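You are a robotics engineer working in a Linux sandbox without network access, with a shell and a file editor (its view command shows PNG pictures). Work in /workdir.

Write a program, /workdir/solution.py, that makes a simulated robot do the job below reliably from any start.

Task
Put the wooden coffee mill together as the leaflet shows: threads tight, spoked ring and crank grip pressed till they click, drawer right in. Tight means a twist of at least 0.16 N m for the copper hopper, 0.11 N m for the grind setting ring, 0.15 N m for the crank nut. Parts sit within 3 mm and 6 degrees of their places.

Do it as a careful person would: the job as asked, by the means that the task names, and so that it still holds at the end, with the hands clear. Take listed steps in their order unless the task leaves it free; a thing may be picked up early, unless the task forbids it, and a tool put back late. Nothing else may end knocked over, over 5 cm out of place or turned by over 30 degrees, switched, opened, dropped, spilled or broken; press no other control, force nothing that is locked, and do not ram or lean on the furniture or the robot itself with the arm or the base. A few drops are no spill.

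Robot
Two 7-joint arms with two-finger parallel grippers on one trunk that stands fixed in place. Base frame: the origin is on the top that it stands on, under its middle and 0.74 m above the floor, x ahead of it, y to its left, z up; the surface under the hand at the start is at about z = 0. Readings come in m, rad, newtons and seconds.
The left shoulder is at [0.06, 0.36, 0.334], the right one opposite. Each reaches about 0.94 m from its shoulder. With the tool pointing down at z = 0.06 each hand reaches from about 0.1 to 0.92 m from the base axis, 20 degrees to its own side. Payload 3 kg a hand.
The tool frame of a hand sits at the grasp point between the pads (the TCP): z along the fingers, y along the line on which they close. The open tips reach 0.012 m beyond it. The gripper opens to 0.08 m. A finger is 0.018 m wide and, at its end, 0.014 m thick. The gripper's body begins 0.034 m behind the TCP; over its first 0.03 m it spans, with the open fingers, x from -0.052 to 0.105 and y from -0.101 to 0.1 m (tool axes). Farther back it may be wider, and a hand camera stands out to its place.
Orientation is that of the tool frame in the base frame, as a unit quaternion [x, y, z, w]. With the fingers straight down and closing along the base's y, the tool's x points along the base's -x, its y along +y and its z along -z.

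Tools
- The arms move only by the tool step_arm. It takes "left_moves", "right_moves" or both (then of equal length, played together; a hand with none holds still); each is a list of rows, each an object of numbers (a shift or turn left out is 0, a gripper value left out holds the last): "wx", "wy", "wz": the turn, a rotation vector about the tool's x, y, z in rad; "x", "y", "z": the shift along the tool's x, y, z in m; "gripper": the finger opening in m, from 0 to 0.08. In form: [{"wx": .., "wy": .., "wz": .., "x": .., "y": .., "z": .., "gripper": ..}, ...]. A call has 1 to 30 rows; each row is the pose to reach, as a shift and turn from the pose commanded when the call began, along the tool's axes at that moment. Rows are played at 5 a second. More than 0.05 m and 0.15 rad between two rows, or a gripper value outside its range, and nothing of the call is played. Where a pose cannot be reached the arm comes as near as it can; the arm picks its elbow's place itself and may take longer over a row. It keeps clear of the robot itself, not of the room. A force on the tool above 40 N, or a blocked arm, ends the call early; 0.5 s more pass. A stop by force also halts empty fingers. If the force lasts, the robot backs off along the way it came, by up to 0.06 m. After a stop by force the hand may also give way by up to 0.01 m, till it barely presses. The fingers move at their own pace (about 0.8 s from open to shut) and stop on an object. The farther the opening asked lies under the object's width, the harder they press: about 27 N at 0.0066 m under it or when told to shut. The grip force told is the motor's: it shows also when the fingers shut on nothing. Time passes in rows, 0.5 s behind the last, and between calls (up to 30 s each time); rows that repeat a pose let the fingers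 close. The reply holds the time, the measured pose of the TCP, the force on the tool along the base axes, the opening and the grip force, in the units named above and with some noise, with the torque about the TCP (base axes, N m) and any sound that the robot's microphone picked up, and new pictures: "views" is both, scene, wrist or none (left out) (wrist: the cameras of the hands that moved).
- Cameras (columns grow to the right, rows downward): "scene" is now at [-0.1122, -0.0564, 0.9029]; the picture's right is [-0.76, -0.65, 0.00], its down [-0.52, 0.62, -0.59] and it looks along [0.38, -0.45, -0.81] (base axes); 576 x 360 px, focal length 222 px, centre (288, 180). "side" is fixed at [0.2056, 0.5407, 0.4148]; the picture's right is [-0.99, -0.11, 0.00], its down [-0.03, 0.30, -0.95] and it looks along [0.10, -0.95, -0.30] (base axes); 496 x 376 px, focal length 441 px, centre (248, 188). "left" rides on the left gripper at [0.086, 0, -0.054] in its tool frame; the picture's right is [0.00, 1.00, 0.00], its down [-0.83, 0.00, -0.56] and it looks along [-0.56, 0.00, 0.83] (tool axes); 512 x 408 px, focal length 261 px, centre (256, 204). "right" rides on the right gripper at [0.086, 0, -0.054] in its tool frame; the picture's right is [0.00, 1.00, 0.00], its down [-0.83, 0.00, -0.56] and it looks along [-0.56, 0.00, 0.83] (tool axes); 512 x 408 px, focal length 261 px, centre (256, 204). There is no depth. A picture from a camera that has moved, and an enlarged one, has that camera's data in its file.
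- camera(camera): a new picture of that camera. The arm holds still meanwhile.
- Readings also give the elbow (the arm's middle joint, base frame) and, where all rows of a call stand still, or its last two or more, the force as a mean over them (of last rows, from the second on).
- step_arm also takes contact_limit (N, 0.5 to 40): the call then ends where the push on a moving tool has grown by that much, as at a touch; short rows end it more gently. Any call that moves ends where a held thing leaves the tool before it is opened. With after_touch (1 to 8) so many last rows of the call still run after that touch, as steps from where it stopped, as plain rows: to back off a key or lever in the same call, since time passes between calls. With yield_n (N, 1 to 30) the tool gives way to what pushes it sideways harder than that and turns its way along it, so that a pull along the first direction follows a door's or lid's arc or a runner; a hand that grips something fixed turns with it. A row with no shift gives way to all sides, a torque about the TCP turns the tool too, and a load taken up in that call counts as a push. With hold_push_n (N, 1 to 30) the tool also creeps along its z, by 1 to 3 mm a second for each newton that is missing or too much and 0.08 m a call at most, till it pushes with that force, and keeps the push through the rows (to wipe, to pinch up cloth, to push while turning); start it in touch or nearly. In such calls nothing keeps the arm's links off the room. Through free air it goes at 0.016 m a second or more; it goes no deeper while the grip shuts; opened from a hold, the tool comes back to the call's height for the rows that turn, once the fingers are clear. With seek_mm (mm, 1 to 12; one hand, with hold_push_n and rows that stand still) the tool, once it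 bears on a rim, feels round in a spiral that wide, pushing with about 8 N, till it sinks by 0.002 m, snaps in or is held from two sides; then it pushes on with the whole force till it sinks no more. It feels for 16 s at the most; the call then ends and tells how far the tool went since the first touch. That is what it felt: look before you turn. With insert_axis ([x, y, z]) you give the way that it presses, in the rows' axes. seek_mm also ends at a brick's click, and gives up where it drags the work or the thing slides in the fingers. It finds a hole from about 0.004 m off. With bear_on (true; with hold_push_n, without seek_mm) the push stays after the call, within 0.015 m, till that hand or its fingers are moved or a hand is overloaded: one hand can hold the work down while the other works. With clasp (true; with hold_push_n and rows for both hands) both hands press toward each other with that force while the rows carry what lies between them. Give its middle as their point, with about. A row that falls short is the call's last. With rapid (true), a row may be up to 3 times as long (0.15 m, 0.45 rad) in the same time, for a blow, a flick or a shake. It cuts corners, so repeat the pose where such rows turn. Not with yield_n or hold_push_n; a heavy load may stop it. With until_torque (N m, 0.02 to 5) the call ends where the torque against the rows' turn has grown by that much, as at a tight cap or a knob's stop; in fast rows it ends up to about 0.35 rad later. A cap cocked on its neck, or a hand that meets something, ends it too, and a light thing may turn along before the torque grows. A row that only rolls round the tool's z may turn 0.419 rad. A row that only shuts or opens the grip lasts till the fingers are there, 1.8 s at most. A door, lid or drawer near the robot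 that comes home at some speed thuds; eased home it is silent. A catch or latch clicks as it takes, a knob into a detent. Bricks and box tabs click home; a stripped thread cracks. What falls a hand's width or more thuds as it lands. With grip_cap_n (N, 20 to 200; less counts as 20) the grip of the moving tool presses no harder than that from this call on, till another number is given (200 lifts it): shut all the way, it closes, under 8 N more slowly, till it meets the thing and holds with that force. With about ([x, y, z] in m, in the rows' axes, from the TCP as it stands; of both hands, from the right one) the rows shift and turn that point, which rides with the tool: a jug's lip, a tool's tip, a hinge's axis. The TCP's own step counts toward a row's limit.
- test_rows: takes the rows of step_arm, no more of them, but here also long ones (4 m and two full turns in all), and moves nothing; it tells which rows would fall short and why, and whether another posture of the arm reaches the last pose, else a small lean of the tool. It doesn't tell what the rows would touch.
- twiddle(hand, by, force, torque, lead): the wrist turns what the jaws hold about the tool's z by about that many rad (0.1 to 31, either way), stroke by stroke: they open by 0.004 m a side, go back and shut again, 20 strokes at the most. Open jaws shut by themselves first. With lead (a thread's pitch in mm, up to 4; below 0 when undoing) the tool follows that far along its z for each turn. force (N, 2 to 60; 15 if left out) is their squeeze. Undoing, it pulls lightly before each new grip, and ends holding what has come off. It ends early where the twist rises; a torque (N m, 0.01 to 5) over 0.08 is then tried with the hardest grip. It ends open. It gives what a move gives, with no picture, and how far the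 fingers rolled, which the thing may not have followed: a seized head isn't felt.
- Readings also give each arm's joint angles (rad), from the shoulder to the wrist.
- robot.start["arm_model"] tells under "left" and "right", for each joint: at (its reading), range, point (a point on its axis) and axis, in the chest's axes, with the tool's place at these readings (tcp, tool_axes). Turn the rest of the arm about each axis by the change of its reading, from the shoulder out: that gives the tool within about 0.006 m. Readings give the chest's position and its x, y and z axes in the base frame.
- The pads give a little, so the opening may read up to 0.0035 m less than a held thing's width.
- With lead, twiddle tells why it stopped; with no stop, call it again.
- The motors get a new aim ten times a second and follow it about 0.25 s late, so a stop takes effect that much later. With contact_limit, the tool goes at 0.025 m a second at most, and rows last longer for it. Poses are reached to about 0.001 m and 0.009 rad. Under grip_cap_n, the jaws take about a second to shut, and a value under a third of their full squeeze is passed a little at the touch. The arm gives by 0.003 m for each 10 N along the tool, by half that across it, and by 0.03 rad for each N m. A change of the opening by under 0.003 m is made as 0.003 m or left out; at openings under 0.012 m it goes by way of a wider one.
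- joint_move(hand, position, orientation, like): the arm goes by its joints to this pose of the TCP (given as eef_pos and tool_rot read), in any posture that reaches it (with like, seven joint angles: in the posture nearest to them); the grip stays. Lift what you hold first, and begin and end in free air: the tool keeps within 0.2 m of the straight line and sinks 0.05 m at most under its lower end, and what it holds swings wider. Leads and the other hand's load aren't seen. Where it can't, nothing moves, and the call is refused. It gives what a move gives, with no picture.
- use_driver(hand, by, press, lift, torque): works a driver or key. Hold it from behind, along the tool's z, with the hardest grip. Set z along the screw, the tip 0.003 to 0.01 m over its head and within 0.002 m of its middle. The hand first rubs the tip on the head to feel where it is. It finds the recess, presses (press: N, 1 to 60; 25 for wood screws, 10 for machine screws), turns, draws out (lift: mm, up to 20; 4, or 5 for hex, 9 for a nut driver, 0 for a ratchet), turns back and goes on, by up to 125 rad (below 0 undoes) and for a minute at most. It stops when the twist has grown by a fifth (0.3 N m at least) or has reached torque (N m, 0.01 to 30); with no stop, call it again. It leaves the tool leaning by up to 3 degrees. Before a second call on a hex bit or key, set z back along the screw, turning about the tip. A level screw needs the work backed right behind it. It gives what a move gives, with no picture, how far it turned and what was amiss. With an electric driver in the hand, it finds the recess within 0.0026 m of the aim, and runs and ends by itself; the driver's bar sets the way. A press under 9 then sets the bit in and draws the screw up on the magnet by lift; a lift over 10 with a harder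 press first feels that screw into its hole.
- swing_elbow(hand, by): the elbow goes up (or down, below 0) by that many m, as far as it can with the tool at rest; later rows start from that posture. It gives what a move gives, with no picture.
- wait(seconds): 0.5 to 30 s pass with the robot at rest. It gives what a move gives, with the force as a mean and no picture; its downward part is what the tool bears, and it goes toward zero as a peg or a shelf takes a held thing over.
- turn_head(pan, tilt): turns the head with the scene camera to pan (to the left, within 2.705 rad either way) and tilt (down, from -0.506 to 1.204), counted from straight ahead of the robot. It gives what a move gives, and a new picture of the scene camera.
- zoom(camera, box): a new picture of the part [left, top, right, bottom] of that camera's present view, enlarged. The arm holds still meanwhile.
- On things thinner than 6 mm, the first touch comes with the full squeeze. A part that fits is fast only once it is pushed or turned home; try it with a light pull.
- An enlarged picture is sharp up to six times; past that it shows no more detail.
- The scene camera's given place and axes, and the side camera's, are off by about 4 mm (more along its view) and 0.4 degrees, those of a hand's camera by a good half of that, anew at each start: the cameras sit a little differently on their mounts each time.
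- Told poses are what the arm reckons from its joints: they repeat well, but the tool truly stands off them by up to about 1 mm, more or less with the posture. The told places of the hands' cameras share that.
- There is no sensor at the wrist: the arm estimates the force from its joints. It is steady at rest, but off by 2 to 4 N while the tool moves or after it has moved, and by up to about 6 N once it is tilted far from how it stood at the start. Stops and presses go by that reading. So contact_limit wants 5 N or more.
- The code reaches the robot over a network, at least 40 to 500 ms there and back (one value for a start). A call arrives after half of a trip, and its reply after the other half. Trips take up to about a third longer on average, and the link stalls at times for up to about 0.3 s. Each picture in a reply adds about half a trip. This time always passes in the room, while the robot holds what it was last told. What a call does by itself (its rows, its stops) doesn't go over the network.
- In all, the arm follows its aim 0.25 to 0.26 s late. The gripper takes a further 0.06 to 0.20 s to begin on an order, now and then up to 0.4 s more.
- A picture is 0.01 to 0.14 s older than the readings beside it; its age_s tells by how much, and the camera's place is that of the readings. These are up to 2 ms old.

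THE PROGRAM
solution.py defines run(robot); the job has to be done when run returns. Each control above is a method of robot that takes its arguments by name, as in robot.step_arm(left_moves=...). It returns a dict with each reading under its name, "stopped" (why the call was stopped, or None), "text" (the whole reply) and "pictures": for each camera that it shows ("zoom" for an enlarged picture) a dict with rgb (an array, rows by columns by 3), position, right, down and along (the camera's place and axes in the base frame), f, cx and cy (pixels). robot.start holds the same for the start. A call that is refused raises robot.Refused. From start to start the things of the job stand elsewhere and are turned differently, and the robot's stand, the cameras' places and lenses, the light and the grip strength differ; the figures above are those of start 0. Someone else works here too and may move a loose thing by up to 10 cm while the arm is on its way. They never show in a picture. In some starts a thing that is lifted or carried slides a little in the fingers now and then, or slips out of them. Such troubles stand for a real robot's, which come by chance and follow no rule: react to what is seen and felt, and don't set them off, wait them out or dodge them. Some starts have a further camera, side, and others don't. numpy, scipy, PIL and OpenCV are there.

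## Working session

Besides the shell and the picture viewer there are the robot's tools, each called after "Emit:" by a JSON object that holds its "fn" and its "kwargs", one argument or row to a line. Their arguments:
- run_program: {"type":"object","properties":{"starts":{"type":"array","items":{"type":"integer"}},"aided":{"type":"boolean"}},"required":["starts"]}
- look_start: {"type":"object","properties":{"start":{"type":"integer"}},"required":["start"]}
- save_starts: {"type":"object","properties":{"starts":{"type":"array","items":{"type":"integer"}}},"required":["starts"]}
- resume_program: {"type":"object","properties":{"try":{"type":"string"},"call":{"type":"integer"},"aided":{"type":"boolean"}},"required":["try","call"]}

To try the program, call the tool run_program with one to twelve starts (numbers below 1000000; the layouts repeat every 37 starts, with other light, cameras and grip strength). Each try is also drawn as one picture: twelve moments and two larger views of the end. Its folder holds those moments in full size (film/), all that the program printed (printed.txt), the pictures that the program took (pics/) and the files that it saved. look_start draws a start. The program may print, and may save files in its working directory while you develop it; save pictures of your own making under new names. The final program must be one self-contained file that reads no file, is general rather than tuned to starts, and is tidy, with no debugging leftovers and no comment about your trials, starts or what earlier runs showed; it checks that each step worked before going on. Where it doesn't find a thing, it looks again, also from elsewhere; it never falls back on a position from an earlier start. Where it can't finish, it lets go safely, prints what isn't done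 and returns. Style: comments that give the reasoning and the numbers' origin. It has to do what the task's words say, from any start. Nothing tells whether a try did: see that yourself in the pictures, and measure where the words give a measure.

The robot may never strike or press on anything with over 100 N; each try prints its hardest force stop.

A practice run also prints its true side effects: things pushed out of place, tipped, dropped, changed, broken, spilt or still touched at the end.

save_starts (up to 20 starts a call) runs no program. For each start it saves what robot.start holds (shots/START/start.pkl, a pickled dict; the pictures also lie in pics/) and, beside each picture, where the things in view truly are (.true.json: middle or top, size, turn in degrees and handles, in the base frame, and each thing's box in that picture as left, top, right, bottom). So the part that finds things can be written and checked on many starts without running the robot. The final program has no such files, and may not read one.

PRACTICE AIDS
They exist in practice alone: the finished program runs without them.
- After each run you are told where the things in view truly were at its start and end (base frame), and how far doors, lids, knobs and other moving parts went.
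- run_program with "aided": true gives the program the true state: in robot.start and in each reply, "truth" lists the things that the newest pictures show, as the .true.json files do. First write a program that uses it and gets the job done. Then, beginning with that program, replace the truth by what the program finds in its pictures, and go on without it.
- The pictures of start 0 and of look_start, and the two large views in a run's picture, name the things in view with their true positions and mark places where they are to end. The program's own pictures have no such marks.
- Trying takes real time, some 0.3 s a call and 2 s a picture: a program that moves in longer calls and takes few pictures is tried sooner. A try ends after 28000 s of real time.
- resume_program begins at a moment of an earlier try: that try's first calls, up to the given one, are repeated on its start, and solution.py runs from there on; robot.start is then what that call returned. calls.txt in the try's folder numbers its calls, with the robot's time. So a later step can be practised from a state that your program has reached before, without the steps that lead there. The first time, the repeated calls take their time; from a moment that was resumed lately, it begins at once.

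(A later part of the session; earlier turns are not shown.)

```bash
cd /workdir; cat dev/src/30_arm.py dev/src/50_cell.py
```

```text
# --------------------------------------------------------------------------------------
# The arms. The controller knows nothing of the room, and a wall stands beside the right
# arm, so every move is first played through on a model made of balls.
# --------------------------------------------------------------------------------------
# Points on the seven joint axes and the TCP with all joints at zero, from the shoulder:
# robot.start["arm_model"] turned back to zero. Joints 1, 3, 5, 7 turn about z, the rest
# about y; the left arm counts its z joints the other way round.
JOINT_POINTS = np.array([[0, 0, 0], [0, 0, 0], [0, 0, .316], [.0825, 0, .316], [0, 0, .7],
                         [0, 0, .7], [-.088, 0, .807], [-.088, 0, .907]])


def both_sides(balls):
    """The balls (x, y, z, radius, ...) and their mirror images in y."""
    return balls + [(x, -y, *rest) for x, y, *rest in balls if y]


# (x, y, z, radius, joint that carries it), in the same zero posture.
LINK_BALLS = np.array(both_sides([
    (0, .065, 0, .065, 0), (0, 0, .09, .068, 1), (0, 0, .16, .064, 1), (0, 0, .23, .064, 2),
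    (.045, .03, .28, .06, 2), (.0825, .052, .316, .062, 2), (.04, .03, .365, .06, 3),
    (0, 0, .41, .062, 3), (0, 0, .47, .06, 4), (0, .04, .53, .052, 4), (0, .07, .59, .044, 4),
    (0, .075, .645, .044, 4), (0, .072, .7, .058, 4), (0, 0, .7, .058, 5),
    (-.045, .03, .7, .052, 5), (-.088, .02, .675, .054, 5), (-.088, 0, .725, .05, 5)]))
UPPER_ARM = LINK_BALLS[:, 4] < 2
# The gripper in its tool frame, outlined in side views: flange, body, a box on its -x
# side, and the camera on its stalk.
HAND_BALLS = np.array(both_sides(
    [(0, 0, -.135, .048), (0, .065, -.118, .032), (0, .085, -.095, .022)]
    + [(0, y, -.054, .021) for y in np.linspace(0, .084, 8)]
    + [(0, y, -.08, .03) for y in np.linspace(0, .075, 4)]
    + [(-.037, .008, -.056, .019), (-.037, .008, -.074, .019), (.045, 0, -.092, .01),
       (.063, 0, -.083, .01), (.094, .005, -.067, .021)]))
# A finger, with y counted from its pad's face.
FINGER_BALLS = np.array([(x, .007, z, .0068) for x in (-.0035, .0035) for z in (.0055, -.003)]
                        + [(0, .014, -.014, .01), (0, .017, -.026, .011)])
FINGER_TIP = 0.012
OPEN = 0.08

ROW_SHIFT, ROW_TURN, MAX_ROWS = 0.04, 0.13, 30   # a little under what step_arm allows
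JOINT_MARGIN = 0.06      # nearer to a limit the controller starts to swing the elbow out
# One arm waits with its hand high in front of its shoulder while the other works.
REST = np.array([0, -0.9, 0, 2.2, 0, 1.3, 0])
TRAVEL_GAP = 0.02        # room kept round arm and load on the way
LOAD_CEILING = 0.33      # no part has to be carried higher to get over the shaft


class Arm:
    def __init__(self, cell, side):
        self.cell, self.side = cell, side
        model = cell.robot.start["arm_model"][side]
        self.shoulder = np.array(model["point"][0]) + cell.robot.start["chest position"]
        self.sign = np.where(np.arange(7) % 2, 1, np.sign(model["axis"][0][2]))
        self.low, self.high = np.array(model["range"]).T
        self.command = self.tool
        self.load = None          # the Thing in the fingers
        self.in_hand = None       # its pose in the tool frame
        self.hold = None          # how it was taken
        self.grasp = None         # the way by which it was taken
        self.way_in = []          # the first two poses of the straight way that the hand is on
        self.random = np.random.default_rng(0)

    # ---- readings ----
    def reading(self, name):
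        return np.array(self.cell.reply[f"{self.side}_{name}"])

    @property
    def joints(self):
        return self.reading("joint angles")

    @property
    def tool(self):
        return pose(self.reading("eef_pos"), Rotation.from_quat(self.reading("tool_rot")).as_matrix())

    @property
    def width(self):
        return float(self.reading("width"))

    @property
    def other(self):
        return next(arm for arm in self.cell.arms if arm is not self)

    # ---- kinematics ----
    def frames(self, joints):
        """Rotations and places of the seven joints and the tool, for an array of postures."""
        angles = np.asarray(joints) * self.sign
        rot, place = np.eye(3), np.broadcast_to(self.shoulder, angles.shape[:-1] + (3,))
        rots, places = [], []
        for k in range(7):
            rot = rot @ turn(1 if k % 2 else 2, angles[..., k])
            rots.append(rot)
            places.append(place)
            place = place + rot @ (JOINT_POINTS[k + 1] - JOINT_POINTS[k])
        return np.stack(rots + [rot], -3), np.stack(places + [place], -2)

    def tool_at(self, joints):
        rots, places = self.frames(joints)
        return pose(places[7], rots[7])

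    def slack(self, joints):
        """How far the joint nearest to a limit is from it."""
        return np.minimum(joints - self.low, self.high - joints).min(-1)

    def postures(self, tool, count=120):
        """All postures that reach a pose, sampled along the last joint (closed form)."""
        q7 = np.linspace(self.low[6], self.high[6], count) * self.sign[6]
        rot6 = tool[:3, :3] @ turn(2, -q7)
        wrist = tool[:3, 3] - self.shoulder - rot6 @ (JOINT_POINTS[7] - JOINT_POINTS[5])
        upper, fore = JOINT_POINTS[3], JOINT_POINTS[5] - JOINT_POINTS[3]
        bend = (norm(wrist) ** 2 - upper @ upper - fore @ fore) / (2 * norm(upper) * norm(fore))
        q7, rot6, wrist, bend = (a[abs(bend) < 1] for a in (q7, rot6, wrist, bend))
        q4 = np.arccos(bend) + np.arctan2(upper[0], upper[2]) - np.arctan2(fore[0], fore[2])
        # The line from shoulder to wrist, as forearm and wrist see it, gives joints 5 and 6.
        seen4 = turn(1, -q4) @ upper + fore
        seen6 = np.einsum("nji,nj->ni", rot6, wrist)
        ratio = seen4[:, 2] / np.hypot(seen6[:, 0], seen6[:, 2])
        found = []
        for flip6, flip2 in itertools.product((1, -1), repeat=2):
            q6 = flip6 * np.arccos(np.clip(ratio, -1, 1)) - np.arctan2(seen6[:, 0], seen6[:, 2])
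            seen5 = np.einsum("nij,nj->ni", turn(1, q6), seen6)
            q5 = np.arctan2(seen4[:, 1], seen4[:, 0]) - np.arctan2(seen5[:, 1], seen5[:, 0])
            rot3 = rot6 @ turn(1, -q6) @ turn(2, -q5) @ turn(1, -q4)
            q1 = np.arctan2(flip2 * rot3[:, 1, 2], flip2 * rot3[:, 0, 2])
            q2 = flip2 * np.arccos(np.clip(rot3[:, 2, 2], -1, 1))
            q3 = np.arctan2(flip2 * rot3[:, 2, 1], -flip2 * rot3[:, 2, 0])
            middle6 = (self.low[5] + self.high[5]) / 2
            joints = np.c_[q1, q2, q3, q4, wrap(q5), wrap(q6 - middle6) + middle6, q7]
            found.append((joints * self.sign)[abs(ratio) < 1])
        joints = np.vstack(found)
        return joints[self.slack(joints) > JOINT_MARGIN]

    def follow(self, joints, tools):
        """The postures that step_arm goes through: it takes the smallest joint steps.

        Works on several first postures at once. Gives (poses, postures, 7), and for each
        first posture whether the way stays reachable and off the joint limits."""
        joints, way = np.atleast_2d(joints), []
        good = np.ones(len(joints), bool)
        for tool in tools:
            before = joints
            for _ in range(2):
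                rots, places = self.frames(joints)
                axes = np.where((np.arange(7) % 2)[:, None], rots[:, :7, :, 1], rots[:, :7, :, 2])
                jacobian = np.concatenate([np.cross(axes, places[:, 7:] - places[:, :7]), axes], 2)
                jacobian *= self.sign[:, None]
                spin = np.cross(rots[:, 7], tool[:3, :3], axisa=1, axisb=0).sum(1) / 2
                error = np.c_[tool[:3, 3] - places[:, 7], spin]
                gram = jacobian.transpose(0, 2, 1) @ jacobian + 1e-5 * np.eye(6)
                joints = joints + (jacobian @ np.linalg.solve(gram, error[..., None]))[..., 0]
            good &= (norm(error) < 0.004) & (abs(joints - before).max(1) < 0.25)
            good &= self.slack(joints) > JOINT_MARGIN / 2
            way.append(joints)
        return np.array(way), good

    # ---- room ----
    def hand_balls(self, opening, loaded=True):
        fingers = FINGER_BALLS + (0, opening / 2, 0, 0)
        balls = [HAND_BALLS, fingers, fingers * (1, -1, 1, 1)]
        if loaded and self.load is not None:
            own = self.load.model.balls
            balls.append(np.c_[carry(self.in_hand, own[:, :3]), own[:, 3]])
        return np.vstack(balls)

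    def balls(self, joints, hand):
        """Centres of the link balls and of the hand's balls for an array of postures."""
        rots, places = self.frames(joints)
        owner = LINK_BALLS[:, 4].astype(int)
        links = places[..., owner, :] + np.einsum("...nij,nj->...ni", rots[..., owner, :, :],
                                                  LINK_BALLS[:, :3] - JOINT_POINTS[owner])
        return links, places[..., 7:, :] + hand[:, :3] @ np.swapaxes(rots[..., 7, :, :], -1, -2)

    def link_gap(self, joints, blocks, other_joints):
        """Room between the links and the obstacles, and between the hand and the robot."""
        hand = self.hand_balls(OPEN)
        links, tips = self.balls(joints, hand)
        radii = LINK_BALLS[:, 3]
        gap = (blocks.distance(links[..., ~UPPER_ARM, :]) - radii[~UPPER_ARM]).min(-1)
        far_hand = self.other.hand_balls(OPEN)
        pairs = [(tips, hand[:, 3], links[..., UPPER_ARM, :], radii[UPPER_ARM]),
                 (np.concatenate([links, tips], -2), np.r_[radii, hand[:, 3]],
                  np.vstack(self.other.balls(other_joints, far_hand)), np.r_[radii, far_hand[:, 3]])]
        for mine, my_radii, theirs, their_radii in pairs:
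            square = ((mine ** 2).sum(-1)[..., :, None] + (theirs ** 2).sum(-1)[..., None, :]
                      - 2 * mine @ np.swapaxes(theirs, -1, -2))
            apart = np.sqrt(np.maximum(square, 0)) - my_radii[:, None] - their_radii
            gap = np.minimum(gap, apart.min((-1, -2)))
        return gap

    def travel_gaps(self, joints, blocks):
        """Room round the links, round the hand, above the height of loose parts, and under a load's ceiling."""
        hand = self.hand_balls(self.width)
        tips = self.balls(joints, hand)[1]
        return np.stack([self.link_gap(joints, blocks, self.other.joints),
                         (blocks.distance(tips) - hand[:, 3]).min(-1),
                         (tips[..., 2] - hand[:, 3]).min(-1) - self.cell.floor + TRAVEL_GAP,
                         (LOAD_CEILING if self.load else 2) - tips[..., -1, 2] + TRAVEL_GAP], -1)

    # ---- straight moves ----
    def play(self, tools, opening=None, **options):
        """Plays poses as step_arm rows; opening is one value or one for each pose."""
        rows = []
        for tool, gap in zip(tools, np.broadcast_to(opening, len(tools))):
            step = inverse(self.command) @ tool
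            values = np.r_[step[:3, 3], rotvec_of(step[:3, :3])].round(6)
            rows.append(dict(zip(("x", "y", "z", "wx", "wy", "wz"), values.tolist())))
            if gap is not None:
                rows[-1]["gripper"] = float(np.clip(gap, 0, OPEN))
        reply = self.cell.call("step_arm", **{f"{self.side}_moves": rows}, **options)
        self.expect(tools[-1], reply["stopped"])
        return reply

    def expect(self, command, stopped=False):
        """Keeps track of the commanded pose, from which rows count.

        Each move lands up to half a millimetre off at random; counting from the reading
        instead would add the last move's error to the next."""
        error = inverse(command) @ self.tool
        self.command = command.copy()
        if stopped or norm(error[:3, 3]) > 4 * MM:
            self.command[:3, 3] = self.tool[:3, 3]
        if norm(rotvec_of(error[:3, :3])) > 0.02:
            self.command[:3, :3] = self.tool[:3, :3]
        if self.load and (self.width < self.hold.width - 5 * MM or "left the tool" in self.cell.reply["text"]):
            thing, self.load = self.load, None
            thing.lose(self.tool[:3, 3])
            raise Trouble(f"the {thing} slipped out of the fingers")

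    def line(self, tool, step=ROW_SHIFT, opening=None, **options):
        """Goes straight to a pose; tells whether it got there without a stop."""
        tools = between(self.command, tool, step, ROW_TURN)
        return not any(self.play(tools[k:k + MAX_ROWS], opening, **options)["stopped"]
                       for k in range(0, len(tools), MAX_ROWS))

    def rise(self, height, step=ROW_SHIFT):
        return self.line(shifted(self.command, height * UP), step)

    def back_off(self):
        """Draws the hand back as far as where its straight way began."""
        if len(self.way_in) == 2:
            out = unit((self.way_in[0] - self.way_in[1])[:3, 3])
            left = (self.way_in[0] - self.command)[:3, 3] @ out
            if left > 2 * MM:
                self.line(shifted(self.command, left * out), 0.015)

    def fingers(self, opening, **options):
        return self.play([self.command], opening, **options)

    def putting(self, point, place):
        """The command that brings a point of the load to a place without turning the tool.

        The tool's turn is a little off, too, but stays as it is while none is asked for."""
        return pose(place - self.tool[:3, :3] @ carry(self.in_hand, point), self.command[:3, :3])

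    # ---- travel ----
    def route(self, goal, blocks):
        """Postures between which straight joint moves keep clear, or None."""
        start = self.joints
        ends = np.array([start, goal])
        end_gaps = self.travel_gaps(ends, blocks) - 0.002

        def free_part(a, b):
            way = np.linspace(a, b, int(abs(b - a).max() / 0.04) + 2)
            # A move may begin or end nearer to things than it should pass them.
            wanted = (end_gaps + 0.03 * norm(way[:, None] - ends)[..., None]).min(1)
            short = self.travel_gaps(way, blocks) < np.minimum(wanted, TRAVEL_GAP)
            blocked = np.flatnonzero(short.any(1))
            return (True, b) if not len(blocked) else (False, way[max(blocked[0] - 3, 0)])

        def raised(joints):
            tool = self.tool_at(joints)
            for height in (0.05, 0.1, 0.16):
                way, good = self.follow(joints, between(tool, shifted(tool, height * UP), 0.02, 1))
                if good[0]:
                    yield [way[-1, 0]]

        def tool_path(way):
            places = self.frames(np.linspace(way[:-1], way[1:], 8))[1][..., 7, :]
            return norm(np.diff(places, axis=0)).sum()

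        # Mostly the straight way will do, or one that begins or ends with a lift.
        simple = [[start] + first + last + [goal]
                  for first, last in itertools.product([[], *raised(start)], [[], *raised(goal)])]
        for way in sorted(simple, key=tool_path):
            if all(free_part(a, b)[0] for a, b in zip(way, way[1:])):
                return way[1:]
        found = list(filter(None, (self.grown_route(start, goal, free_part) for _ in range(3))))
        return min(found, key=tool_path)[1:] if found else None

    def grown_route(self, start, goal, free_part):
        """Grows random trees of free moves from both ends till they meet."""
        trees = [[(start, None)], [(goal, None)]]
        for attempt in range(600):
            spread = 0.3 + attempt / 300
            aim = start + (goal - start) * self.random.random() + self.random.normal(0, spread, 7)
            aim = np.clip(aim, self.low + 0.16, self.high - 0.16)
            tips = {}
            for k in (attempt % 2, 1 - attempt % 2):
                near = min(trees[k], key=lambda node: norm(node[0] - aim))
                met, aim = free_part(near[0], aim)
                tips[k] = (aim, near)
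                if norm(aim - near[0]) > 0.1:
                    trees[k].append(tips[k])
            if met:
                break
        else:
            return None
        halves = [[], []]
        for k, node in tips.items():
            while node:
                halves[k].append(node[0])
                node = node[1]
        way = halves[0][::-1] + halves[1][1:]
        for _ in range(40):      # cut corners
            if len(way) > 2:
                k = self.random.integers(1, len(way) - 1)
                nearer = (way[k - 1] + way[k + 1]) / 2
                nearer = nearer + (way[k] - nearer) * self.random.uniform(0.3, 0.9)
                if free_part(way[k - 1], way[k + 1])[0]:
                    del way[k]
                elif free_part(way[k - 1], nearer)[0] and free_part(nearer, way[k + 1])[0]:
                    way[k] = nearer
        return way

    def joint_line(self, goal):
        """A straight move in the joints, in pieces that joint_move takes as they are."""
        start = self.joints
        places = self.frames(np.linspace(start, goal, 15))[1][:, 7]
        bulge = norm(places - np.linspace(places[0], places[-1], 15)).max()
        if bulge > 0.12 or places[:, 2].min() < min(places[0, 2], places[-1, 2]) - 0.03:
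            return self.joint_line((start + goal) / 2) and self.joint_line(goal)
        tool = self.tool_at(goal)
        try:
            reply = self.cell.call("joint_move", hand=self.side, position=tool[:3, 3].tolist(),
                                   orientation=Rotation.from_matrix(tool[:3, :3]).as_quat().tolist(),
                                   like=goal.tolist())
        except self.cell.robot.Refused:
            if abs(goal - start).max() > 0.3:
                return self.joint_line((start + goal) / 2) and self.joint_line(goal)
            # Over so short a way the elbow stays near its planned place with rows as well.
            return self.line(tool) and norm(self.tool[:3, 3] - tool[:3, 3]) < 4 * MM
        self.expect(tool, reply["stopped"])
        return not reply["stopped"]

    def travel(self, goal):
        """Goes to a posture through free air."""
        way = self.route(goal, self.cell.blocks())
        if way is None:
            raise Trouble(f"no free way for the {self.side} arm")
        self.way_in = []
        for joints in way:
            if not self.joint_line(joints):
                raise Trouble(f"the {self.side} arm was stopped on its way")

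    def park(self):
        if abs(self.joints - REST).max() > 0.1:
            self.travel(REST)

    def strain(self, joints):
        """A cost for postures: near a limit, twisted, or with the elbow hanging out."""
        near_limit = np.maximum(0.3 - np.minimum(joints - self.low, self.high - joints), 0)
        elbow = self.frames(joints)[1][..., 3, 2]
        return (8 * (near_limit ** 2).sum(-1) / 0.3 + 0.25 * abs(joints[..., [0, 2, 4]]).sum(-1)
                + 6 * np.maximum(0.52 - elbow, 0))

    def best_posture(self, tools, blocks, other_joints=REST):
        """The cheapest posture at the first pose from which step_arm can go through the rest.

        Gives (cost, posture), or None."""
        # The last pose is mostly the hardest to reach, so the search runs backwards from it.
        joints = self.postures(tools[-1])
        if len(joints):
            joints = joints[self.link_gap(joints, blocks, other_joints) > TRAVEL_GAP / 2]
        if not len(joints):
            return None
        joints = joints[np.argsort(self.strain(joints))][:60]
        joints = joints[::1 + len(joints) // 16]
        way, good = self.follow(joints, along(tools[::-1], 0.015, 0.1))
        if not good.any():
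            return None
        way = way[:, good]
        gap = self.link_gap(way[::-3], blocks, other_joints).min(0)
        cost = (self.strain(way).max(0) + 0.25 * norm(way[-1] - self.joints)
                + 30 * np.maximum(0.04 - gap, 0))
        cost[gap < TRAVEL_GAP / 2] = np.inf
        best = np.argmin(cost)
        return (cost[best], way[-1, best]) if np.isfinite(cost[best]) else None



# --------------------------------------------------------------------------------------
# The cell: the robot, its hand cameras, and what is known of the room.
# --------------------------------------------------------------------------------------
# What a finger hides, with y counted from its pad's face: the pad and the knuckle.
FINGER_SCREENS = [Brick((-9, 9), (-0.3, 15), (-6.2, 11.2)), Brick((-11, 11), (7, 28), (-40, -6))]
# Four sharp edges of the black pad on the open finger at +y and at -y, measured in enlarged pictures.
PAD_EDGES = np.array([[(8.4, 49.25, -3), (8.4, 49.25, 8.5)], [(8.4, 43, 9.86), (8.4, 48, 9.86)],
                      [(6, 47.85, -5.6), (-7, 47.85, -5.6)], [(-8.3, 42, -5.6), (-8.3, 47, -5.6)]])
PADS = [Model("pad", [Wire(PAD_EDGES * (1, side, 1))], round_=False) for side in (1, -1)]
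# A hand camera is off by a good half of 4 mm (more along its view) and 0.4 degrees.
CAMERA_SPREAD = [2.5 * MM, 2.5 * MM, 5 * MM] + [0.25 * DEG] * 3
ARM_ERROR = 0.5 * MM        # the tool stands off its told place by up to 1 mm
GOOD_FIT = 0.55             # share of an outline that has to lie on edges; right fits give 0.7 up


def told_camera(shot):
    u, _, v = np.linalg.svd(np.c_[shot["right"], shot["down"], shot["along"]])
    return pose(shot["position"], u @ v)


class Cell:
    def __init__(self, robot):
        self.robot, self.reply = robot, robot.start
        self.arms = self.left, self.right = Arm(self, "left"), Arm(self, "right")
        self.things = {model: Thing(model) for model in (
            MILL, HOLDER, DRAWER, BURR, SHAFT, HOPPER, SPOKED, BUSH, SETTING, SPACER, CRANK, NUT, GRIP)}
        self.mill = self.things[MILL]
        self.fitted = {self.mill: np.eye(4)}      # what is on the mill, with its pose there
        self.lens = {arm: robot.start["pictures"][arm.side] for arm in self.arms}
        self.mount = {arm: inverse(arm.tool) @ told_camera(self.lens[arm]) for arm in self.arms}
        self.mount_error = {arm: np.eye(4) for arm in self.arms}
        self.head_error = np.zeros(3)
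        self.fixtures = []
        self.tape = self.wall = self.front = None     # y of the tape and the side wall, x of the front wall
        self.sounds = []
        self.open_catches = 0     # how many were heard to spring open and have not clicked since

    def call(self, name, **arguments):
        reply = getattr(self.robot, name)(**arguments)
        if "left_eef_pos" in reply:
            self.reply = reply
        heard = " ".join(re.findall(r"heard: (.*)", reply["text"]))
        self.sounds.append(heard)
        for sound in re.findall("pop|snap|click", heard):
            self.open_catches = max(self.open_catches + (1 if sound == "pop" else -1), 0)
        return reply

    @property
    def floor(self):
        """The height that a travelling hand keeps: over the hopper, and over whatever is not found yet."""
        return max([0.06] + [thing.model.height + 0.01 for thing in self.things.values() if thing.frame is None])

    def standing(self, without=()):
        """The things whose place is known and which are in no hand."""
        return [thing for thing in self.things.values() if thing.frame is not None
                and thing not in without and all(thing is not arm.load for arm in self.arms)]

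    def loose(self):
        """The parts that may be put elsewhere; the shaft stands only in its holder."""
        return [thing for thing in self.standing(self.fitted)
                if thing.model is not HOLDER and (thing.model is not SHAFT or thing.lies)]

    def blocks(self):
        return Blocks([box_block(np.eye(4), (-1, 2), (-2, 2), (-1, 0))] + self.fixtures
                      + [block for thing in self.standing() for block in thing.blocks])

    def gaps(self, balls, things):
        """Room between balls (x, y, z, radius) and each of these things, and the fixtures (None)."""
        owned = [(None, block) for block in self.fixtures] + [(t, block) for t in things for block in t.blocks]
        apart = (Blocks([block for _, block in owned]).distances(balls[:, :3]) - balls[:, 3:]).min(0)
        gaps = {}
        for (owner, _), gap in zip(owned, apart):
            gaps[owner] = min(gap, gaps.get(owner, np.inf))
        return gaps

    def set_mill(self, frame):
        for thing, on_mill in self.fitted.items():
            thing.frame = frame @ on_mill

    def assembly(self):
        return joined("mill", [(thing.model, on_mill) for thing, on_mill in self.fitted.items()])

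    # ---- hand cameras ----
    def look(self, arm, point, size):
        """An enlarged picture from a hand camera that spans size round a point."""
        error = self.mount_error[arm]
        whole = Picture(self.lens[arm], arm.tool @ self.mount[arm] @ error)
        half = whole.size / 2 * np.clip(size / whole.pixel_size(point) / whole.size[1], 1 / 6, 1)
        middle = np.clip(whole.project(point), half, whole.size - half)
        box = np.r_[middle - half, middle + half].round().astype(int).tolist()
        shot = self.call("zoom", camera=arm.side, box=box)["pictures"]["zoom"]
        tool = told_camera(shot) @ inverse(self.mount[arm])
        fingers = [(solid, tool @ upright(0, 0, 0, side) @ pose((0, arm.width / 2, 0)))
                   for solid in FINGER_SCREENS for side in (0, np.pi)]
        return Picture(shot, told_camera(shot) @ error, fingers, tool)

    def screen(self, picture, subjects, arm):
        """Lets the other things hide what lies behind them in a picture."""
        others = [(thing.model, thing.frame) for thing in self.standing(subjects)]
        if arm.load is not None and arm.load not in subjects:
            others.append((arm.load.model, picture.tool @ arm.in_hand))
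        picture.screens = picture.fingers + [
            (solid, frame) for model, frame in others for solid in model.solids
            if picture.shows(picture.project(carry(frame, model.skin))).any()]

    def calibrate(self, arm):
        """Finds how the camera truly sits on the hand, from the pads of the open fingers.

        That makes it exact where it counts: at the fingers and just beyond them."""
        arm.fingers(OPEN)
        sightings, seen = [], []
        for pad in PADS:
            picture = self.look(arm, carry(arm.tool, pad.middle), 0.042)
            picture.screens = []
            sightings.append((picture, pad))
            seen.append(best_shift(picture, pad, picture.tool, picture.camera[:3, :2].T, 10 * MM, 0.5 * MM)[0])

        def place(numbers):
            back = inverse(nudged(np.eye(4), np.eye(4), numbers))
            return [picture.camera @ back @ inverse(picture.camera) @ picture.tool for picture, _ in sightings]

        def misses(scaled):
            pixels = [picture.project(carry(frame, pad.skin[::9])) - picture.project(carry(found, pad.skin[::9]))
                      for (picture, pad), frame, found in zip(sightings, place(scaled * CAMERA_SPREAD), seen)]
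            return np.r_[np.vstack(pixels).ravel() / 3, scaled]

        # The first guess comes from the two pads singly, the last from all their edges together.
        guess = least_squares(misses, np.zeros(6)).x * CAMERA_SPREAD
        numbers, share = adjust(sightings, place, CAMERA_SPREAD, (1.5 * MM, 0.8 * MM, 0.4 * MM), guess)
        if share < GOOD_FIT:
            raise Trouble(f"the {arm.side} camera does not show the fingers as it should")
        self.mount_error[arm] = self.mount_error[arm] @ nudged(np.eye(4), np.eye(4), numbers)
        return share

    def search(self, picture, model, frame, reach, yaw_reach):
        """Finds a part that stands up to reach off on the table, and is turned by up to yaw_reach."""
        middle = carry(frame, model.middle)
        step = np.clip(reach / 12, 0.8 * MM, 2.5 * MM)
        turns = int(yaw_reach * model.size / 2 / (1.5 * step))
        yaws = np.arange(-turns, turns + 1) * yaw_reach / max(turns, 1)
        frame = best_turn(picture, model, frame, middle, yaws, reach, step)[0]
        return fit(picture, model, frame, pose(carry(frame, model.middle)),
                   [3 * MM, 3 * MM, ARM_ERROR, 0, 0, min(yaw_reach, 0.1)], max(1.5 * step, 1.5 * MM))
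```

```bash
cd /workdir; cat dev/src/55_planning.py dev/src/60_handling.py
```

```text
# --------------------------------------------------------------------------------------
# Planning: which arm takes a part, by which hold, and what has to be moved first.
# Costs are on the scale of Arm.strain, where an easy posture costs about 1.
# --------------------------------------------------------------------------------------
PAD = np.array([(x, 0, z) for x in np.linspace(-8.4, 8.4, 7) for z in np.linspace(-5.6, 12, 11)]) * MM
YAWS = np.arange(0, 360, 20) * DEG
HAND_GAP = 2.5 * MM         # least room between the hand and a thing beside it
LOAD_GAP = 6 * MM           # the same for a load, of which only points on the skin are checked
LIFT = 0.08                 # from this height above its grasp the camera has a part in the middle
CLEARING_COST = 2.5         # for each part that has to be put aside first
STAGING_COST = 2.5          # for setting the part itself down and taking it anew


class Hold:
    """One way to grasp a part: the tool's pose in the part's frame, and the width there."""

    def __init__(self, tool, width, cost):
        self.tool, self.width, self.cost = tool, width, cost
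        self.opening = min(width + 14 * MM, OPEN)
        self.lean = tilt_of(tool @ np.diag([1, -1, -1, 1]))


def holds(width, band, pitches, at=(0, 0), yaws=(0,), cost=0.0):
    """Holds whose pads reach down to the foot of a band of heights (mm) and bear on it at a place.

    The pitches (degrees) come in the order of preference."""
    found = []
    for yaw, (rank, pitch) in itertools.product(yaws, enumerate(pitches)):
        rot = hand_rot(yaw * DEG, pitch * DEG)
        pad = PAD @ rot.T
        height = band[0] * MM - pad[:, 2].min()
        bearing = pad[pad[:, 2] + height <= band[1] * MM].mean(0)
        place = np.r_[np.array(at) * MM - bearing[:2], height]
        found.append(Hold(pose(place, rot), width * MM, cost + 0.3 * rank))
    return found


# Up to 55 degrees a hold can put a part on the mill; the steeper ones are for lying parts.
LEANS = (0, 20, -20, 35, -35, 45, -45, 55, -55, 70, -70, 88, -88)

# The band of each hold is what stays free once the part is on the mill. Over the shaft,
# whose tip would meet the palm, the planner finds that only the leaning holds will do.
HOLDS = {
    MILL: holds(51.2, (71.5, 80), (0,), yaws=range(0, 360, 30)),
    DRAWER: [hold for side in (1, -1) for hold in
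             holds(74, (12, 34), side * np.array([15, 30, 0]), (0, -20), (-90 * side,))
             + holds(3.7, (17, 34), side * np.array([15, 30, 0]), (35.15, -18), (-90 * side,), 1.5)
             + holds(3.7, (17, 34), side * np.array([15, 30, 0]), (-35.15, -18), (-90 * side,), 1.5)
             + holds(74, (12, 34), side * np.array([-15, -30]), (0, 10), (-90 * side,), 2.0)
             + holds(3.7, (17, 34), (0, 20, -20), (0, 54.65), (90 + 90 * side,), 2.0)],
    BURR: holds(42, (11, 19), LEANS),
    SHAFT: holds(8, (84, 103), LEANS),
    HOPPER: holds(59.2, (32, 54), (40, 35, 45, 0, 20, -20, -45, 55, 88, -88)),
    SPOKED: holds(23.2, (12.5, 20), (35, 45, 0, 20, -20, -45)),
    BUSH: holds(20, (17, 23), LEANS),
    SETTING: holds(39.8, (9, 20), LEANS),
    SPACER: holds(20, (1.5, 9), LEANS),
    # With its arm towards the camera the crank hides the shaft.
    CRANK: holds(18, (1.5, 10), (0, 20, -20)) + holds(18, (1.5, 10), (0, 20, -20), yaws=(180,), cost=2.0),
    NUT: holds(24.4, (4.5, 14), LEANS),
    # The ball sits where the pads' grooves cross, 3 mm beyond the TCP.
    GRIP: [Hold(pose((0, 0, 0.0235), hand_rot(0, pitch * DEG)) @ pose((0, 0, -0.003)), 0.0288, 0.3 * rank)
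           for rank, pitch in enumerate(LEANS)],
}


# Holds that only serve to put a part elsewhere: the crank by its pin, a lying part by its ends.
SPARE_HOLDS = {model: [Hold(pose((0.003, 0, model.height / 2), turn(1, -np.pi / 2) @ turn(2, side)),
                            model.height, 2.0) for side in (np.pi / 2, -np.pi / 2)]
               for model in (BURR, HOPPER, BUSH, SETTING, SPACER, NUT, GRIP)}
SPARE_HOLDS[CRANK] = holds(7, (11, 23), (0, 20), (72, 0), range(0, 360, 30), 2.0)


def way_down(tool, rise):
    return [shifted(tool, rise * UP), tool]


def cheapest(options):
    return min(filter(None, options), key=lambda option: option.cost, default=None)


class Planner:
    def __init__(self, cell):
        self.cell = cell

    def best_way(self, arm, ways, opening, thing=None, in_hand=None, may_clear=False, other_joints=REST):
        """The cheapest of several ways (lists of tool poses), or None.

        thing is what the hand is after, and in_hand its pose if it is carried. With may_clear,
        loose parts in the way only add to the cost and are named."""
        cell = self.cell
        others = cell.standing([thing])
        movable = cell.loose() if may_clear else []
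        rated = []
        for way in ways:
            tools = along(way, 0.015, 0.2)
            balls = swept(tools, arm.hand_balls(opening, loaded=False))
            if (balls[:, 2] < balls[:, 3] - 0.5 * MM).any():
                continue
            gaps = cell.gaps(balls, others)
            if in_hand is not None:
                skin = np.c_[thing.model.skin, np.full(len(thing.model.skin), LOAD_GAP - HAND_GAP)]
                load = swept(np.array(tools) @ in_hand, skin)
                for other, gap in cell.gaps(load, [t for t in others if t not in cell.fitted]).items():
                    gaps[other] = min(gap, gaps[other])
                balls = np.vstack([balls, load])
            in_way = [other for other in gaps if gaps[other] < HAND_GAP]
            if all(other in movable for other in in_way):
                tightest = min(gap for other, gap in gaps.items() if other not in in_way)
                rated.append(SimpleNamespace(cost=CLEARING_COST * len(in_way) + 100 * max(0.012 - tightest, 0),
                                             arm=arm, tools=way, in_way=in_way, room=balls))
        best, blocks = None, cell.blocks()
        for option in sorted(rated, key=lambda option: option.cost):
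            if best and best.cost < option.cost + 1.4:
                break
            posture = arm.best_posture(option.tools, blocks, other_joints)
            if posture:
                option.cost, option.posture = option.cost + posture[0], posture[1]
                best = cheapest([best, option])
        return best

    def best_grasp(self, arm, thing, frame, hold, may_clear):
        # The pads have to be at one height; a lying round part is counted round from its top.
        first = np.arctan2(frame[2, 1], frame[2, 0]) if tilt_of(frame) > 0.5 else 0
        turns = first + YAWS if thing.model.round else [0]
        tools = [frame @ upright(0, 0, 0, spin) @ hold.tool for spin in turns]
        tools = [tool for tool in tools if tool[2, 2] < -0.5 and abs(tool[2, 1]) < 0.25]
        # On a thin lying part the pads stop just short of the table.
        tools = [shifted(tool, np.clip(1.2 * MM - carry(tool, PAD)[:, 2].min(), 0, 5 * MM) * UP) for tool in tools]
        grasp = self.best_way(arm, [way_down(tool, LIFT) for tool in tools], hold.opening, thing, may_clear=may_clear)
        if grasp:
            grasp.hold, grasp.in_hand = hold, inverse(grasp.tools[-1]) @ frame
            grasp.cost += hold.cost
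        return grasp

    def plan(self, thing, options, work, arms, may_clear=True):
        """Chooses the arm and hold with which a part is taken and its work is done.

        work(grasp) gives the ways that do the work with the tool at that pose on the part.
        Gives the best grasp that suits the work (or None) and the best use for each arm and hold."""
        best, uses = None, []
        for hold, arm in itertools.product(sorted(options, key=lambda h: h.cost), arms[::-1]):
            if best and best.cost < hold.cost + 2.6:
                break
            use = self.best_way(arm, work(hold.tool), hold.opening, thing, inverse(hold.tool), may_clear)
            if use:
                use.hold = hold
                uses.append(use)
                grasp = self.best_grasp(arm, thing, thing.frame, hold, may_clear)
                if grasp:
                    grasp.cost, grasp.use = grasp.cost + use.cost, use
                    best = cheapest([best, grasp])
        return best, sorted(uses, key=lambda use: use.cost + use.hold.cost)

    def spots(self, thing, keep_clear):
        """Places on the job's side of the tape where a part can be put, the best first."""
        cell, model = self.cell, thing.model
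        grid = np.array([(x, y, 0.01) for x in np.arange(0.12, 0.58, 0.015)
                         for y in np.arange(cell.wall + 0.08, cell.tape, 0.015)])
        reach = model.size / 2 if thing.lies else norm((model.skin - model.middle)[:, :2]).max()
        beside = Blocks(cell.fixtures + [block for other in cell.standing([thing]) for block in other.blocks])
        room = beside.distance(grid) - reach
        for balls in keep_clear:
            low = balls[balls[:, 2] - balls[:, 3] < model.height + 0.01]
            if len(low):
                room = np.minimum(room, cKDTree(low[:, :2]).query(grid[:, :2])[0] - reach - low[:, 3].mean())
        # An arm works best some 0.42 m from its shoulder; 45 mm round a part let the fingers in.
        awkward = np.min([abs(norm((grid - arm.shoulder)[:, :2]) - 0.42) for arm in cell.arms], 0)
        merit = np.minimum(room, 0.045) - 0.15 * awkward - 0.03 * norm(grid - cell.mill.middle)
        chosen = []
        for k in np.argsort(-merit):
            if room[k] > 0.012 and all(norm(grid[k] - other) > 0.04 for other in chosen):
                chosen.append(grid[k])
        return [upright(*place[:2]) for place in chosen]

    def plan_move(self, thing, keep_clear, suits=lambda frame: True, may_clear=True):
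        """A grasp and a use that set a part down at a free spot that suits.

        A lying part is stood up if that can be done, else it is laid down again."""
        model = thing.model
        grasps = [self.best_grasp(arm, thing, thing.frame, hold, may_clear)
                  for hold in HOLDS[model] + SPARE_HOLDS.get(model, []) for arm in self.cell.arms]
        grasps = sorted(filter(None, grasps), key=lambda grasp: grasp.cost)
        for rot in [np.eye(3)] * (model is not SHAFT) + [thing.frame[:3, :3]] * bool(thing.lies):
            rest = model.resting(rot)
            able = [grasp for grasp in grasps if (rest @ inverse(grasp.in_hand))[2, 2] < -0.5]
            able = [grasp for grasp in able if len(grasp.in_way) == len(able[0].in_way)][:5]
            for spot in self.spots(thing, keep_clear)[:25] if able else []:
                frames = [spot @ upright(0, 0, 0, yaw) @ rest for yaw in YAWS[::2]]
                if model.round and rot[2, 2] == 1:
                    frames = frames if suits(frames[0]) else []
                else:
                    frames = [frame for frame in frames if suits(frame)]
                for grasp in able if frames else []:
                    grasp.work = lambda tool: [way_down(frame @ tool, LIFT) for frame in frames]
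                    grasp.use = self.best_way(grasp.arm, grasp.work(inverse(grasp.in_hand)), grasp.hold.opening,
                                              thing, grasp.in_hand)
                    if grasp.use and grasp.use.cost < 4:
                        return grasp
        return None


# --------------------------------------------------------------------------------------
# Taking parts and setting them down.
# --------------------------------------------------------------------------------------
TOUCH = 7.0                 # N; the force reading is off by up to 4 N on the move


class Hands(Planner):
    # ---- moving ----
    def go(self, way):
        """Brings an arm to the beginning of a way, with the other arm parked."""
        way.arm.other.park()
        way.arm.travel(way.posture)
        way.arm.way_in = way.tools[:2]

    def feel(self, arm, goal, slow=0.0, limit=TOUCH):
        """Goes straight to a pose, ending at a touch; gives how far it stayed short.

        A stop comes a quarter of a second late, so the last stretch is done in short rows.
        The force reading can stop the hand in free air, so a stop counts only if the next
        try gets no farther."""
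        short = np.inf
        for _ in range(5):
            far, start, tools = norm((goal - arm.command)[:3, 3]), arm.command, []
            if far > slow + 2 * MM and short == np.inf:
                start = pose(goal[:3, 3] + (start - goal)[:3, 3] * slow / far, goal[:3, :3])
                tools = between(arm.command, start, 0.01, 0.05)
            tools += between(start, goal, 0.8 * MM, 0.05)
            stopped = any(arm.play(tools[k:k + MAX_ROWS], contact_limit=limit)["stopped"]
                          for k in range(0, len(tools), MAX_ROWS))
            before, short = short, norm((goal - arm.tool)[:3, 3])
            if not stopped or before - short < 0.7 * MM:
                break
        return short

    # ---- looking ----
    def face(self, point, distance, arms, headings=YAWS):
        """Takes a hand camera to where it looks down at a point along one of the headings.

        Gives the arm, or None if none gets there."""
        options = []
        for arm in arms:
            ahead = carry(self.cell.mount[arm], (0, 0, distance))
            ways = [[pose(point, hand_rot(heading, pitch * DEG)) @ pose(-ahead)]
                    for heading in headings for pitch in (0, 15)]
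            options.append(self.best_way(arm, ways, OPEN))
        way = cheapest(options)
        if way:
            self.go(way)
            return way.arm

    def locate(self, thing, arm, reach=0.015):
        """Places a part anew from where the hand is."""
        cell = self.cell
        picture = cell.look(arm, thing.middle, thing.model.size + 2 * reach)
        cell.screen(picture, [thing], arm)
        turns = 40 * DEG if thing.lies else 0 if thing.model.round else 12 * DEG
        frame, share = cell.search(picture, thing.model, thing.frame, reach, turns)
        if share < GOOD_FIT:
            for lost in [thing] + [cell.things[HOLDER]] * (thing.model is SHAFT and not thing.lies):
                lost.lose(lost.middle)
            raise Trouble(f"the {thing} is not where it was")
        frame[2, 3] = thing.frame[2, 3]
        thing.frame = frame

    def see_load(self, arm):
        """Looks how the part truly sits in the fingers; it may have slid on the pads or swung between them."""
        cell, model = self.cell, arm.load.model
        picture = cell.look(arm, carry(arm.tool @ arm.in_hand, model.middle), model.size + 0.016)
        tool = picture.tool
        frame = tool @ arm.in_hand
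        askew = 3 * DEG if model is GRIP else 0.7 * DEG       # flat pads do not set a ball straight
        spread = np.array([0.6 * MM, 0.3 * MM, 0.8 * MM, askew, 2 * DEG, askew])
        seen, share = fit(picture, model, frame, tool, spread, 1.5 * MM)
        expected, needed = len(picture.outline(model, frame)[0]), share + 0.08
        # One picture says little about the distance, so only what weight can do is tried: a slide
        # straight down or up, and a swing between the pads. It has to fit clearly better.
        tries = [best_shift(picture, model, swung(frame, tool[:3, 3], swing * tool[:3, 1]), [UP], 8 * MM, 0.5 * MM)
                 for swing in np.arange(-24, 25, 3) * DEG]
        for start, _ in sorted(tries, key=lambda found: -found[1])[:3]:
            other, other_share = fit(picture, model, start, tool, 1.5 * spread, 1.2 * MM)
            other_share *= min(len(picture.outline(model, other)[0]) / max(expected, 1), 1)
            if other_share > needed:
                seen, share, needed = other, other_share, other_share
        if share < GOOD_FIT:
            raise Trouble(f"the {arm.load} does not sit in the fingers as it was taken")
        arm.in_hand = inverse(tool) @ seen

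    def see_mill(self, arm):
        """Places the mill anew as this arm's camera sees it; the two arms differ by up to 3 mm."""
        cell, model = self.cell, self.cell.assembly()
        frame = upright(*cell.mill.frame[:2, 3], 0, yaw_of(cell.mill.frame))
        picture = cell.look(arm, carry(frame, model.middle), 0.19)
        cell.screen(picture, cell.fitted, arm)
        frame, share = cell.search(picture, model, frame, 0.02, 6 * DEG)
        if share < GOOD_FIT:
            raise Trouble("the mill is not where it was")
        cell.set_mill(frame)
        return picture

    def inspect(self, arms, headings=YAWS):
        """Looks at the mill from where a camera has all of it in view; gives the arm and the picture."""
        top = max(thing.frame[2, 3] + thing.model.height for thing in self.cell.fitted)
        arm = self.face(carry(self.cell.mill.frame, (0, 0, top - 0.03)), 0.21, arms, headings)
        if arm is None:
            raise Trouble("no camera gets a view of the mill")
        if arm.width < 0.05:
            arm.fingers(OPEN)
        return arm, self.see_mill(arm)

    # ---- taking and leaving ----
    def close_on(self, thing, arm, hold, tool):
        """Comes down to a part from above and shuts the fingers on it."""
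        arm.line(shifted(tool, 0.045 * UP))
        if self.feel(arm, tool) > 2 * MM:
            raise Trouble(f"the hand met something on its way to the {thing}")
        arm.fingers(0)
        if not -4 * MM < arm.width - hold.width < 2 * MM:
            arm.fingers(hold.opening)
            raise Trouble(f"the fingers did not close on the {thing}")
        arm.load, arm.in_hand, arm.hold = thing, inverse(arm.tool) @ thing.frame, hold
        # The fingers push the part to their middle.
        arm.in_hand[1, 3] = inverse(hold.tool)[1, 3]

    def take(self, thing, grasp):
        self.go(grasp)
        grasp.arm.grasp = grasp
        grasp.arm.fingers(grasp.hold.opening)
        self.locate(thing, grasp.arm)
        self.close_on(thing, grasp.arm, grasp.hold, thing.frame @ inverse(grasp.in_hand))

    def bring(self, arm, work):
        """Lifts the load and carries it to the beginning of the best way that does the work."""
        arm.rise(LIFT, 0.015)
        way = self.best_way(arm, work(inverse(arm.in_hand)), arm.hold.opening, arm.load, arm.in_hand)
        if way is None:
            raise Trouble(f"no way to bring the {arm.load}")
        self.go(way)
        return way

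    def let_go(self, arm):
        arm.load.frame, arm.load = arm.tool @ arm.in_hand, None
        arm.fingers(arm.hold.opening)

    def set_down(self, way):
        """Lowers the load along a way till it rests on the table, and leaves it there."""
        arm, thing = way.arm, way.arm.load
        spot = way.tools[-1] @ arm.in_hand
        with contextlib.suppress(Trouble):      # it is looked at again once it is down
            self.see_load(arm)
        tool = spot @ inverse(arm.in_hand)
        arm.line(shifted(tool, 0.025 * UP))
        self.feel(arm, shifted(tool, -1 * MM * UP), 0.008)
        self.let_go(arm)
        thing.frame = spot
        arm.rise(LIFT)
        self.locate(thing, arm)

    def put_back(self, arm):
        """Returns the load to where it came from; how it then stands has to be seen anew."""
        thing = arm.load
        arm.back_off()
        self.go(arm.grasp)
        down = arm.putting((0, 0, 0), thing.frame[:3, 3])
        arm.line(pose(np.r_[down[:2, 3], arm.command[2, 3] - 0.03], down[:3, :3]))
        self.feel(arm, down, 0.02)
        self.let_go(arm)
        thing.lose(thing.middle)

    def move(self, thing, keep_clear, suits=lambda frame: True, depth=2):
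        """Puts a part elsewhere on the table; tells whether there was a way."""
        grasp = self.plan_move(thing, keep_clear, suits, depth > 0)
        if grasp and grasp.in_way:
            return (self.move(grasp.in_way[0], keep_clear + [grasp.room, grasp.use.room], depth=depth - 1)
                    and self.move(thing, keep_clear, suits, depth))
        if grasp:
            self.take(thing, grasp)
            self.set_down(self.bring(grasp.arm, grasp.work))
        return grasp is not None

    def prepare(self, thing, options, work, arms):
        """Moves parts about till a hand can take this one and do its work; gives that grasp."""
        for _ in range(10):
            grasp, uses = self.plan(thing, options, work, arms)
            if not uses:
                break

            def suits(frame):
                pairs = [(use.arm, use.hold) for use in uses[:2]]
                if tilt_of(frame) > 0.5:
                    # Laid down again, it has to point so that a leaning hand can stand it up.
                    pairs = [(arm, hold) for arm in self.cell.arms for hold in HOLDS[thing.model]
                             if grasp is None and 30 * DEG < hold.lean < 56 * DEG]
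                trials = (self.best_grasp(arm, thing, frame, hold, False) for arm, hold in pairs)
                return any(trial and trial.cost - trial.hold.cost < 3.5 for trial in trials)

            # Where no good hold for the work is to be had as the part stands, it is set down anew.
            if grasp is None or grasp.use.cost > uses[0].cost + STAGING_COST:
                if thing in self.cell.loose() and self.move(thing, [uses[0].room], suits):
                    continue
            if grasp is None:
                break
            in_way = grasp.in_way + grasp.use.in_way
            if not in_way:
                return grasp
            if not self.move(in_way[0], [grasp.room, grasp.use.room]):
                break
        raise Trouble(f"no hand can take the {thing} to its place")
```

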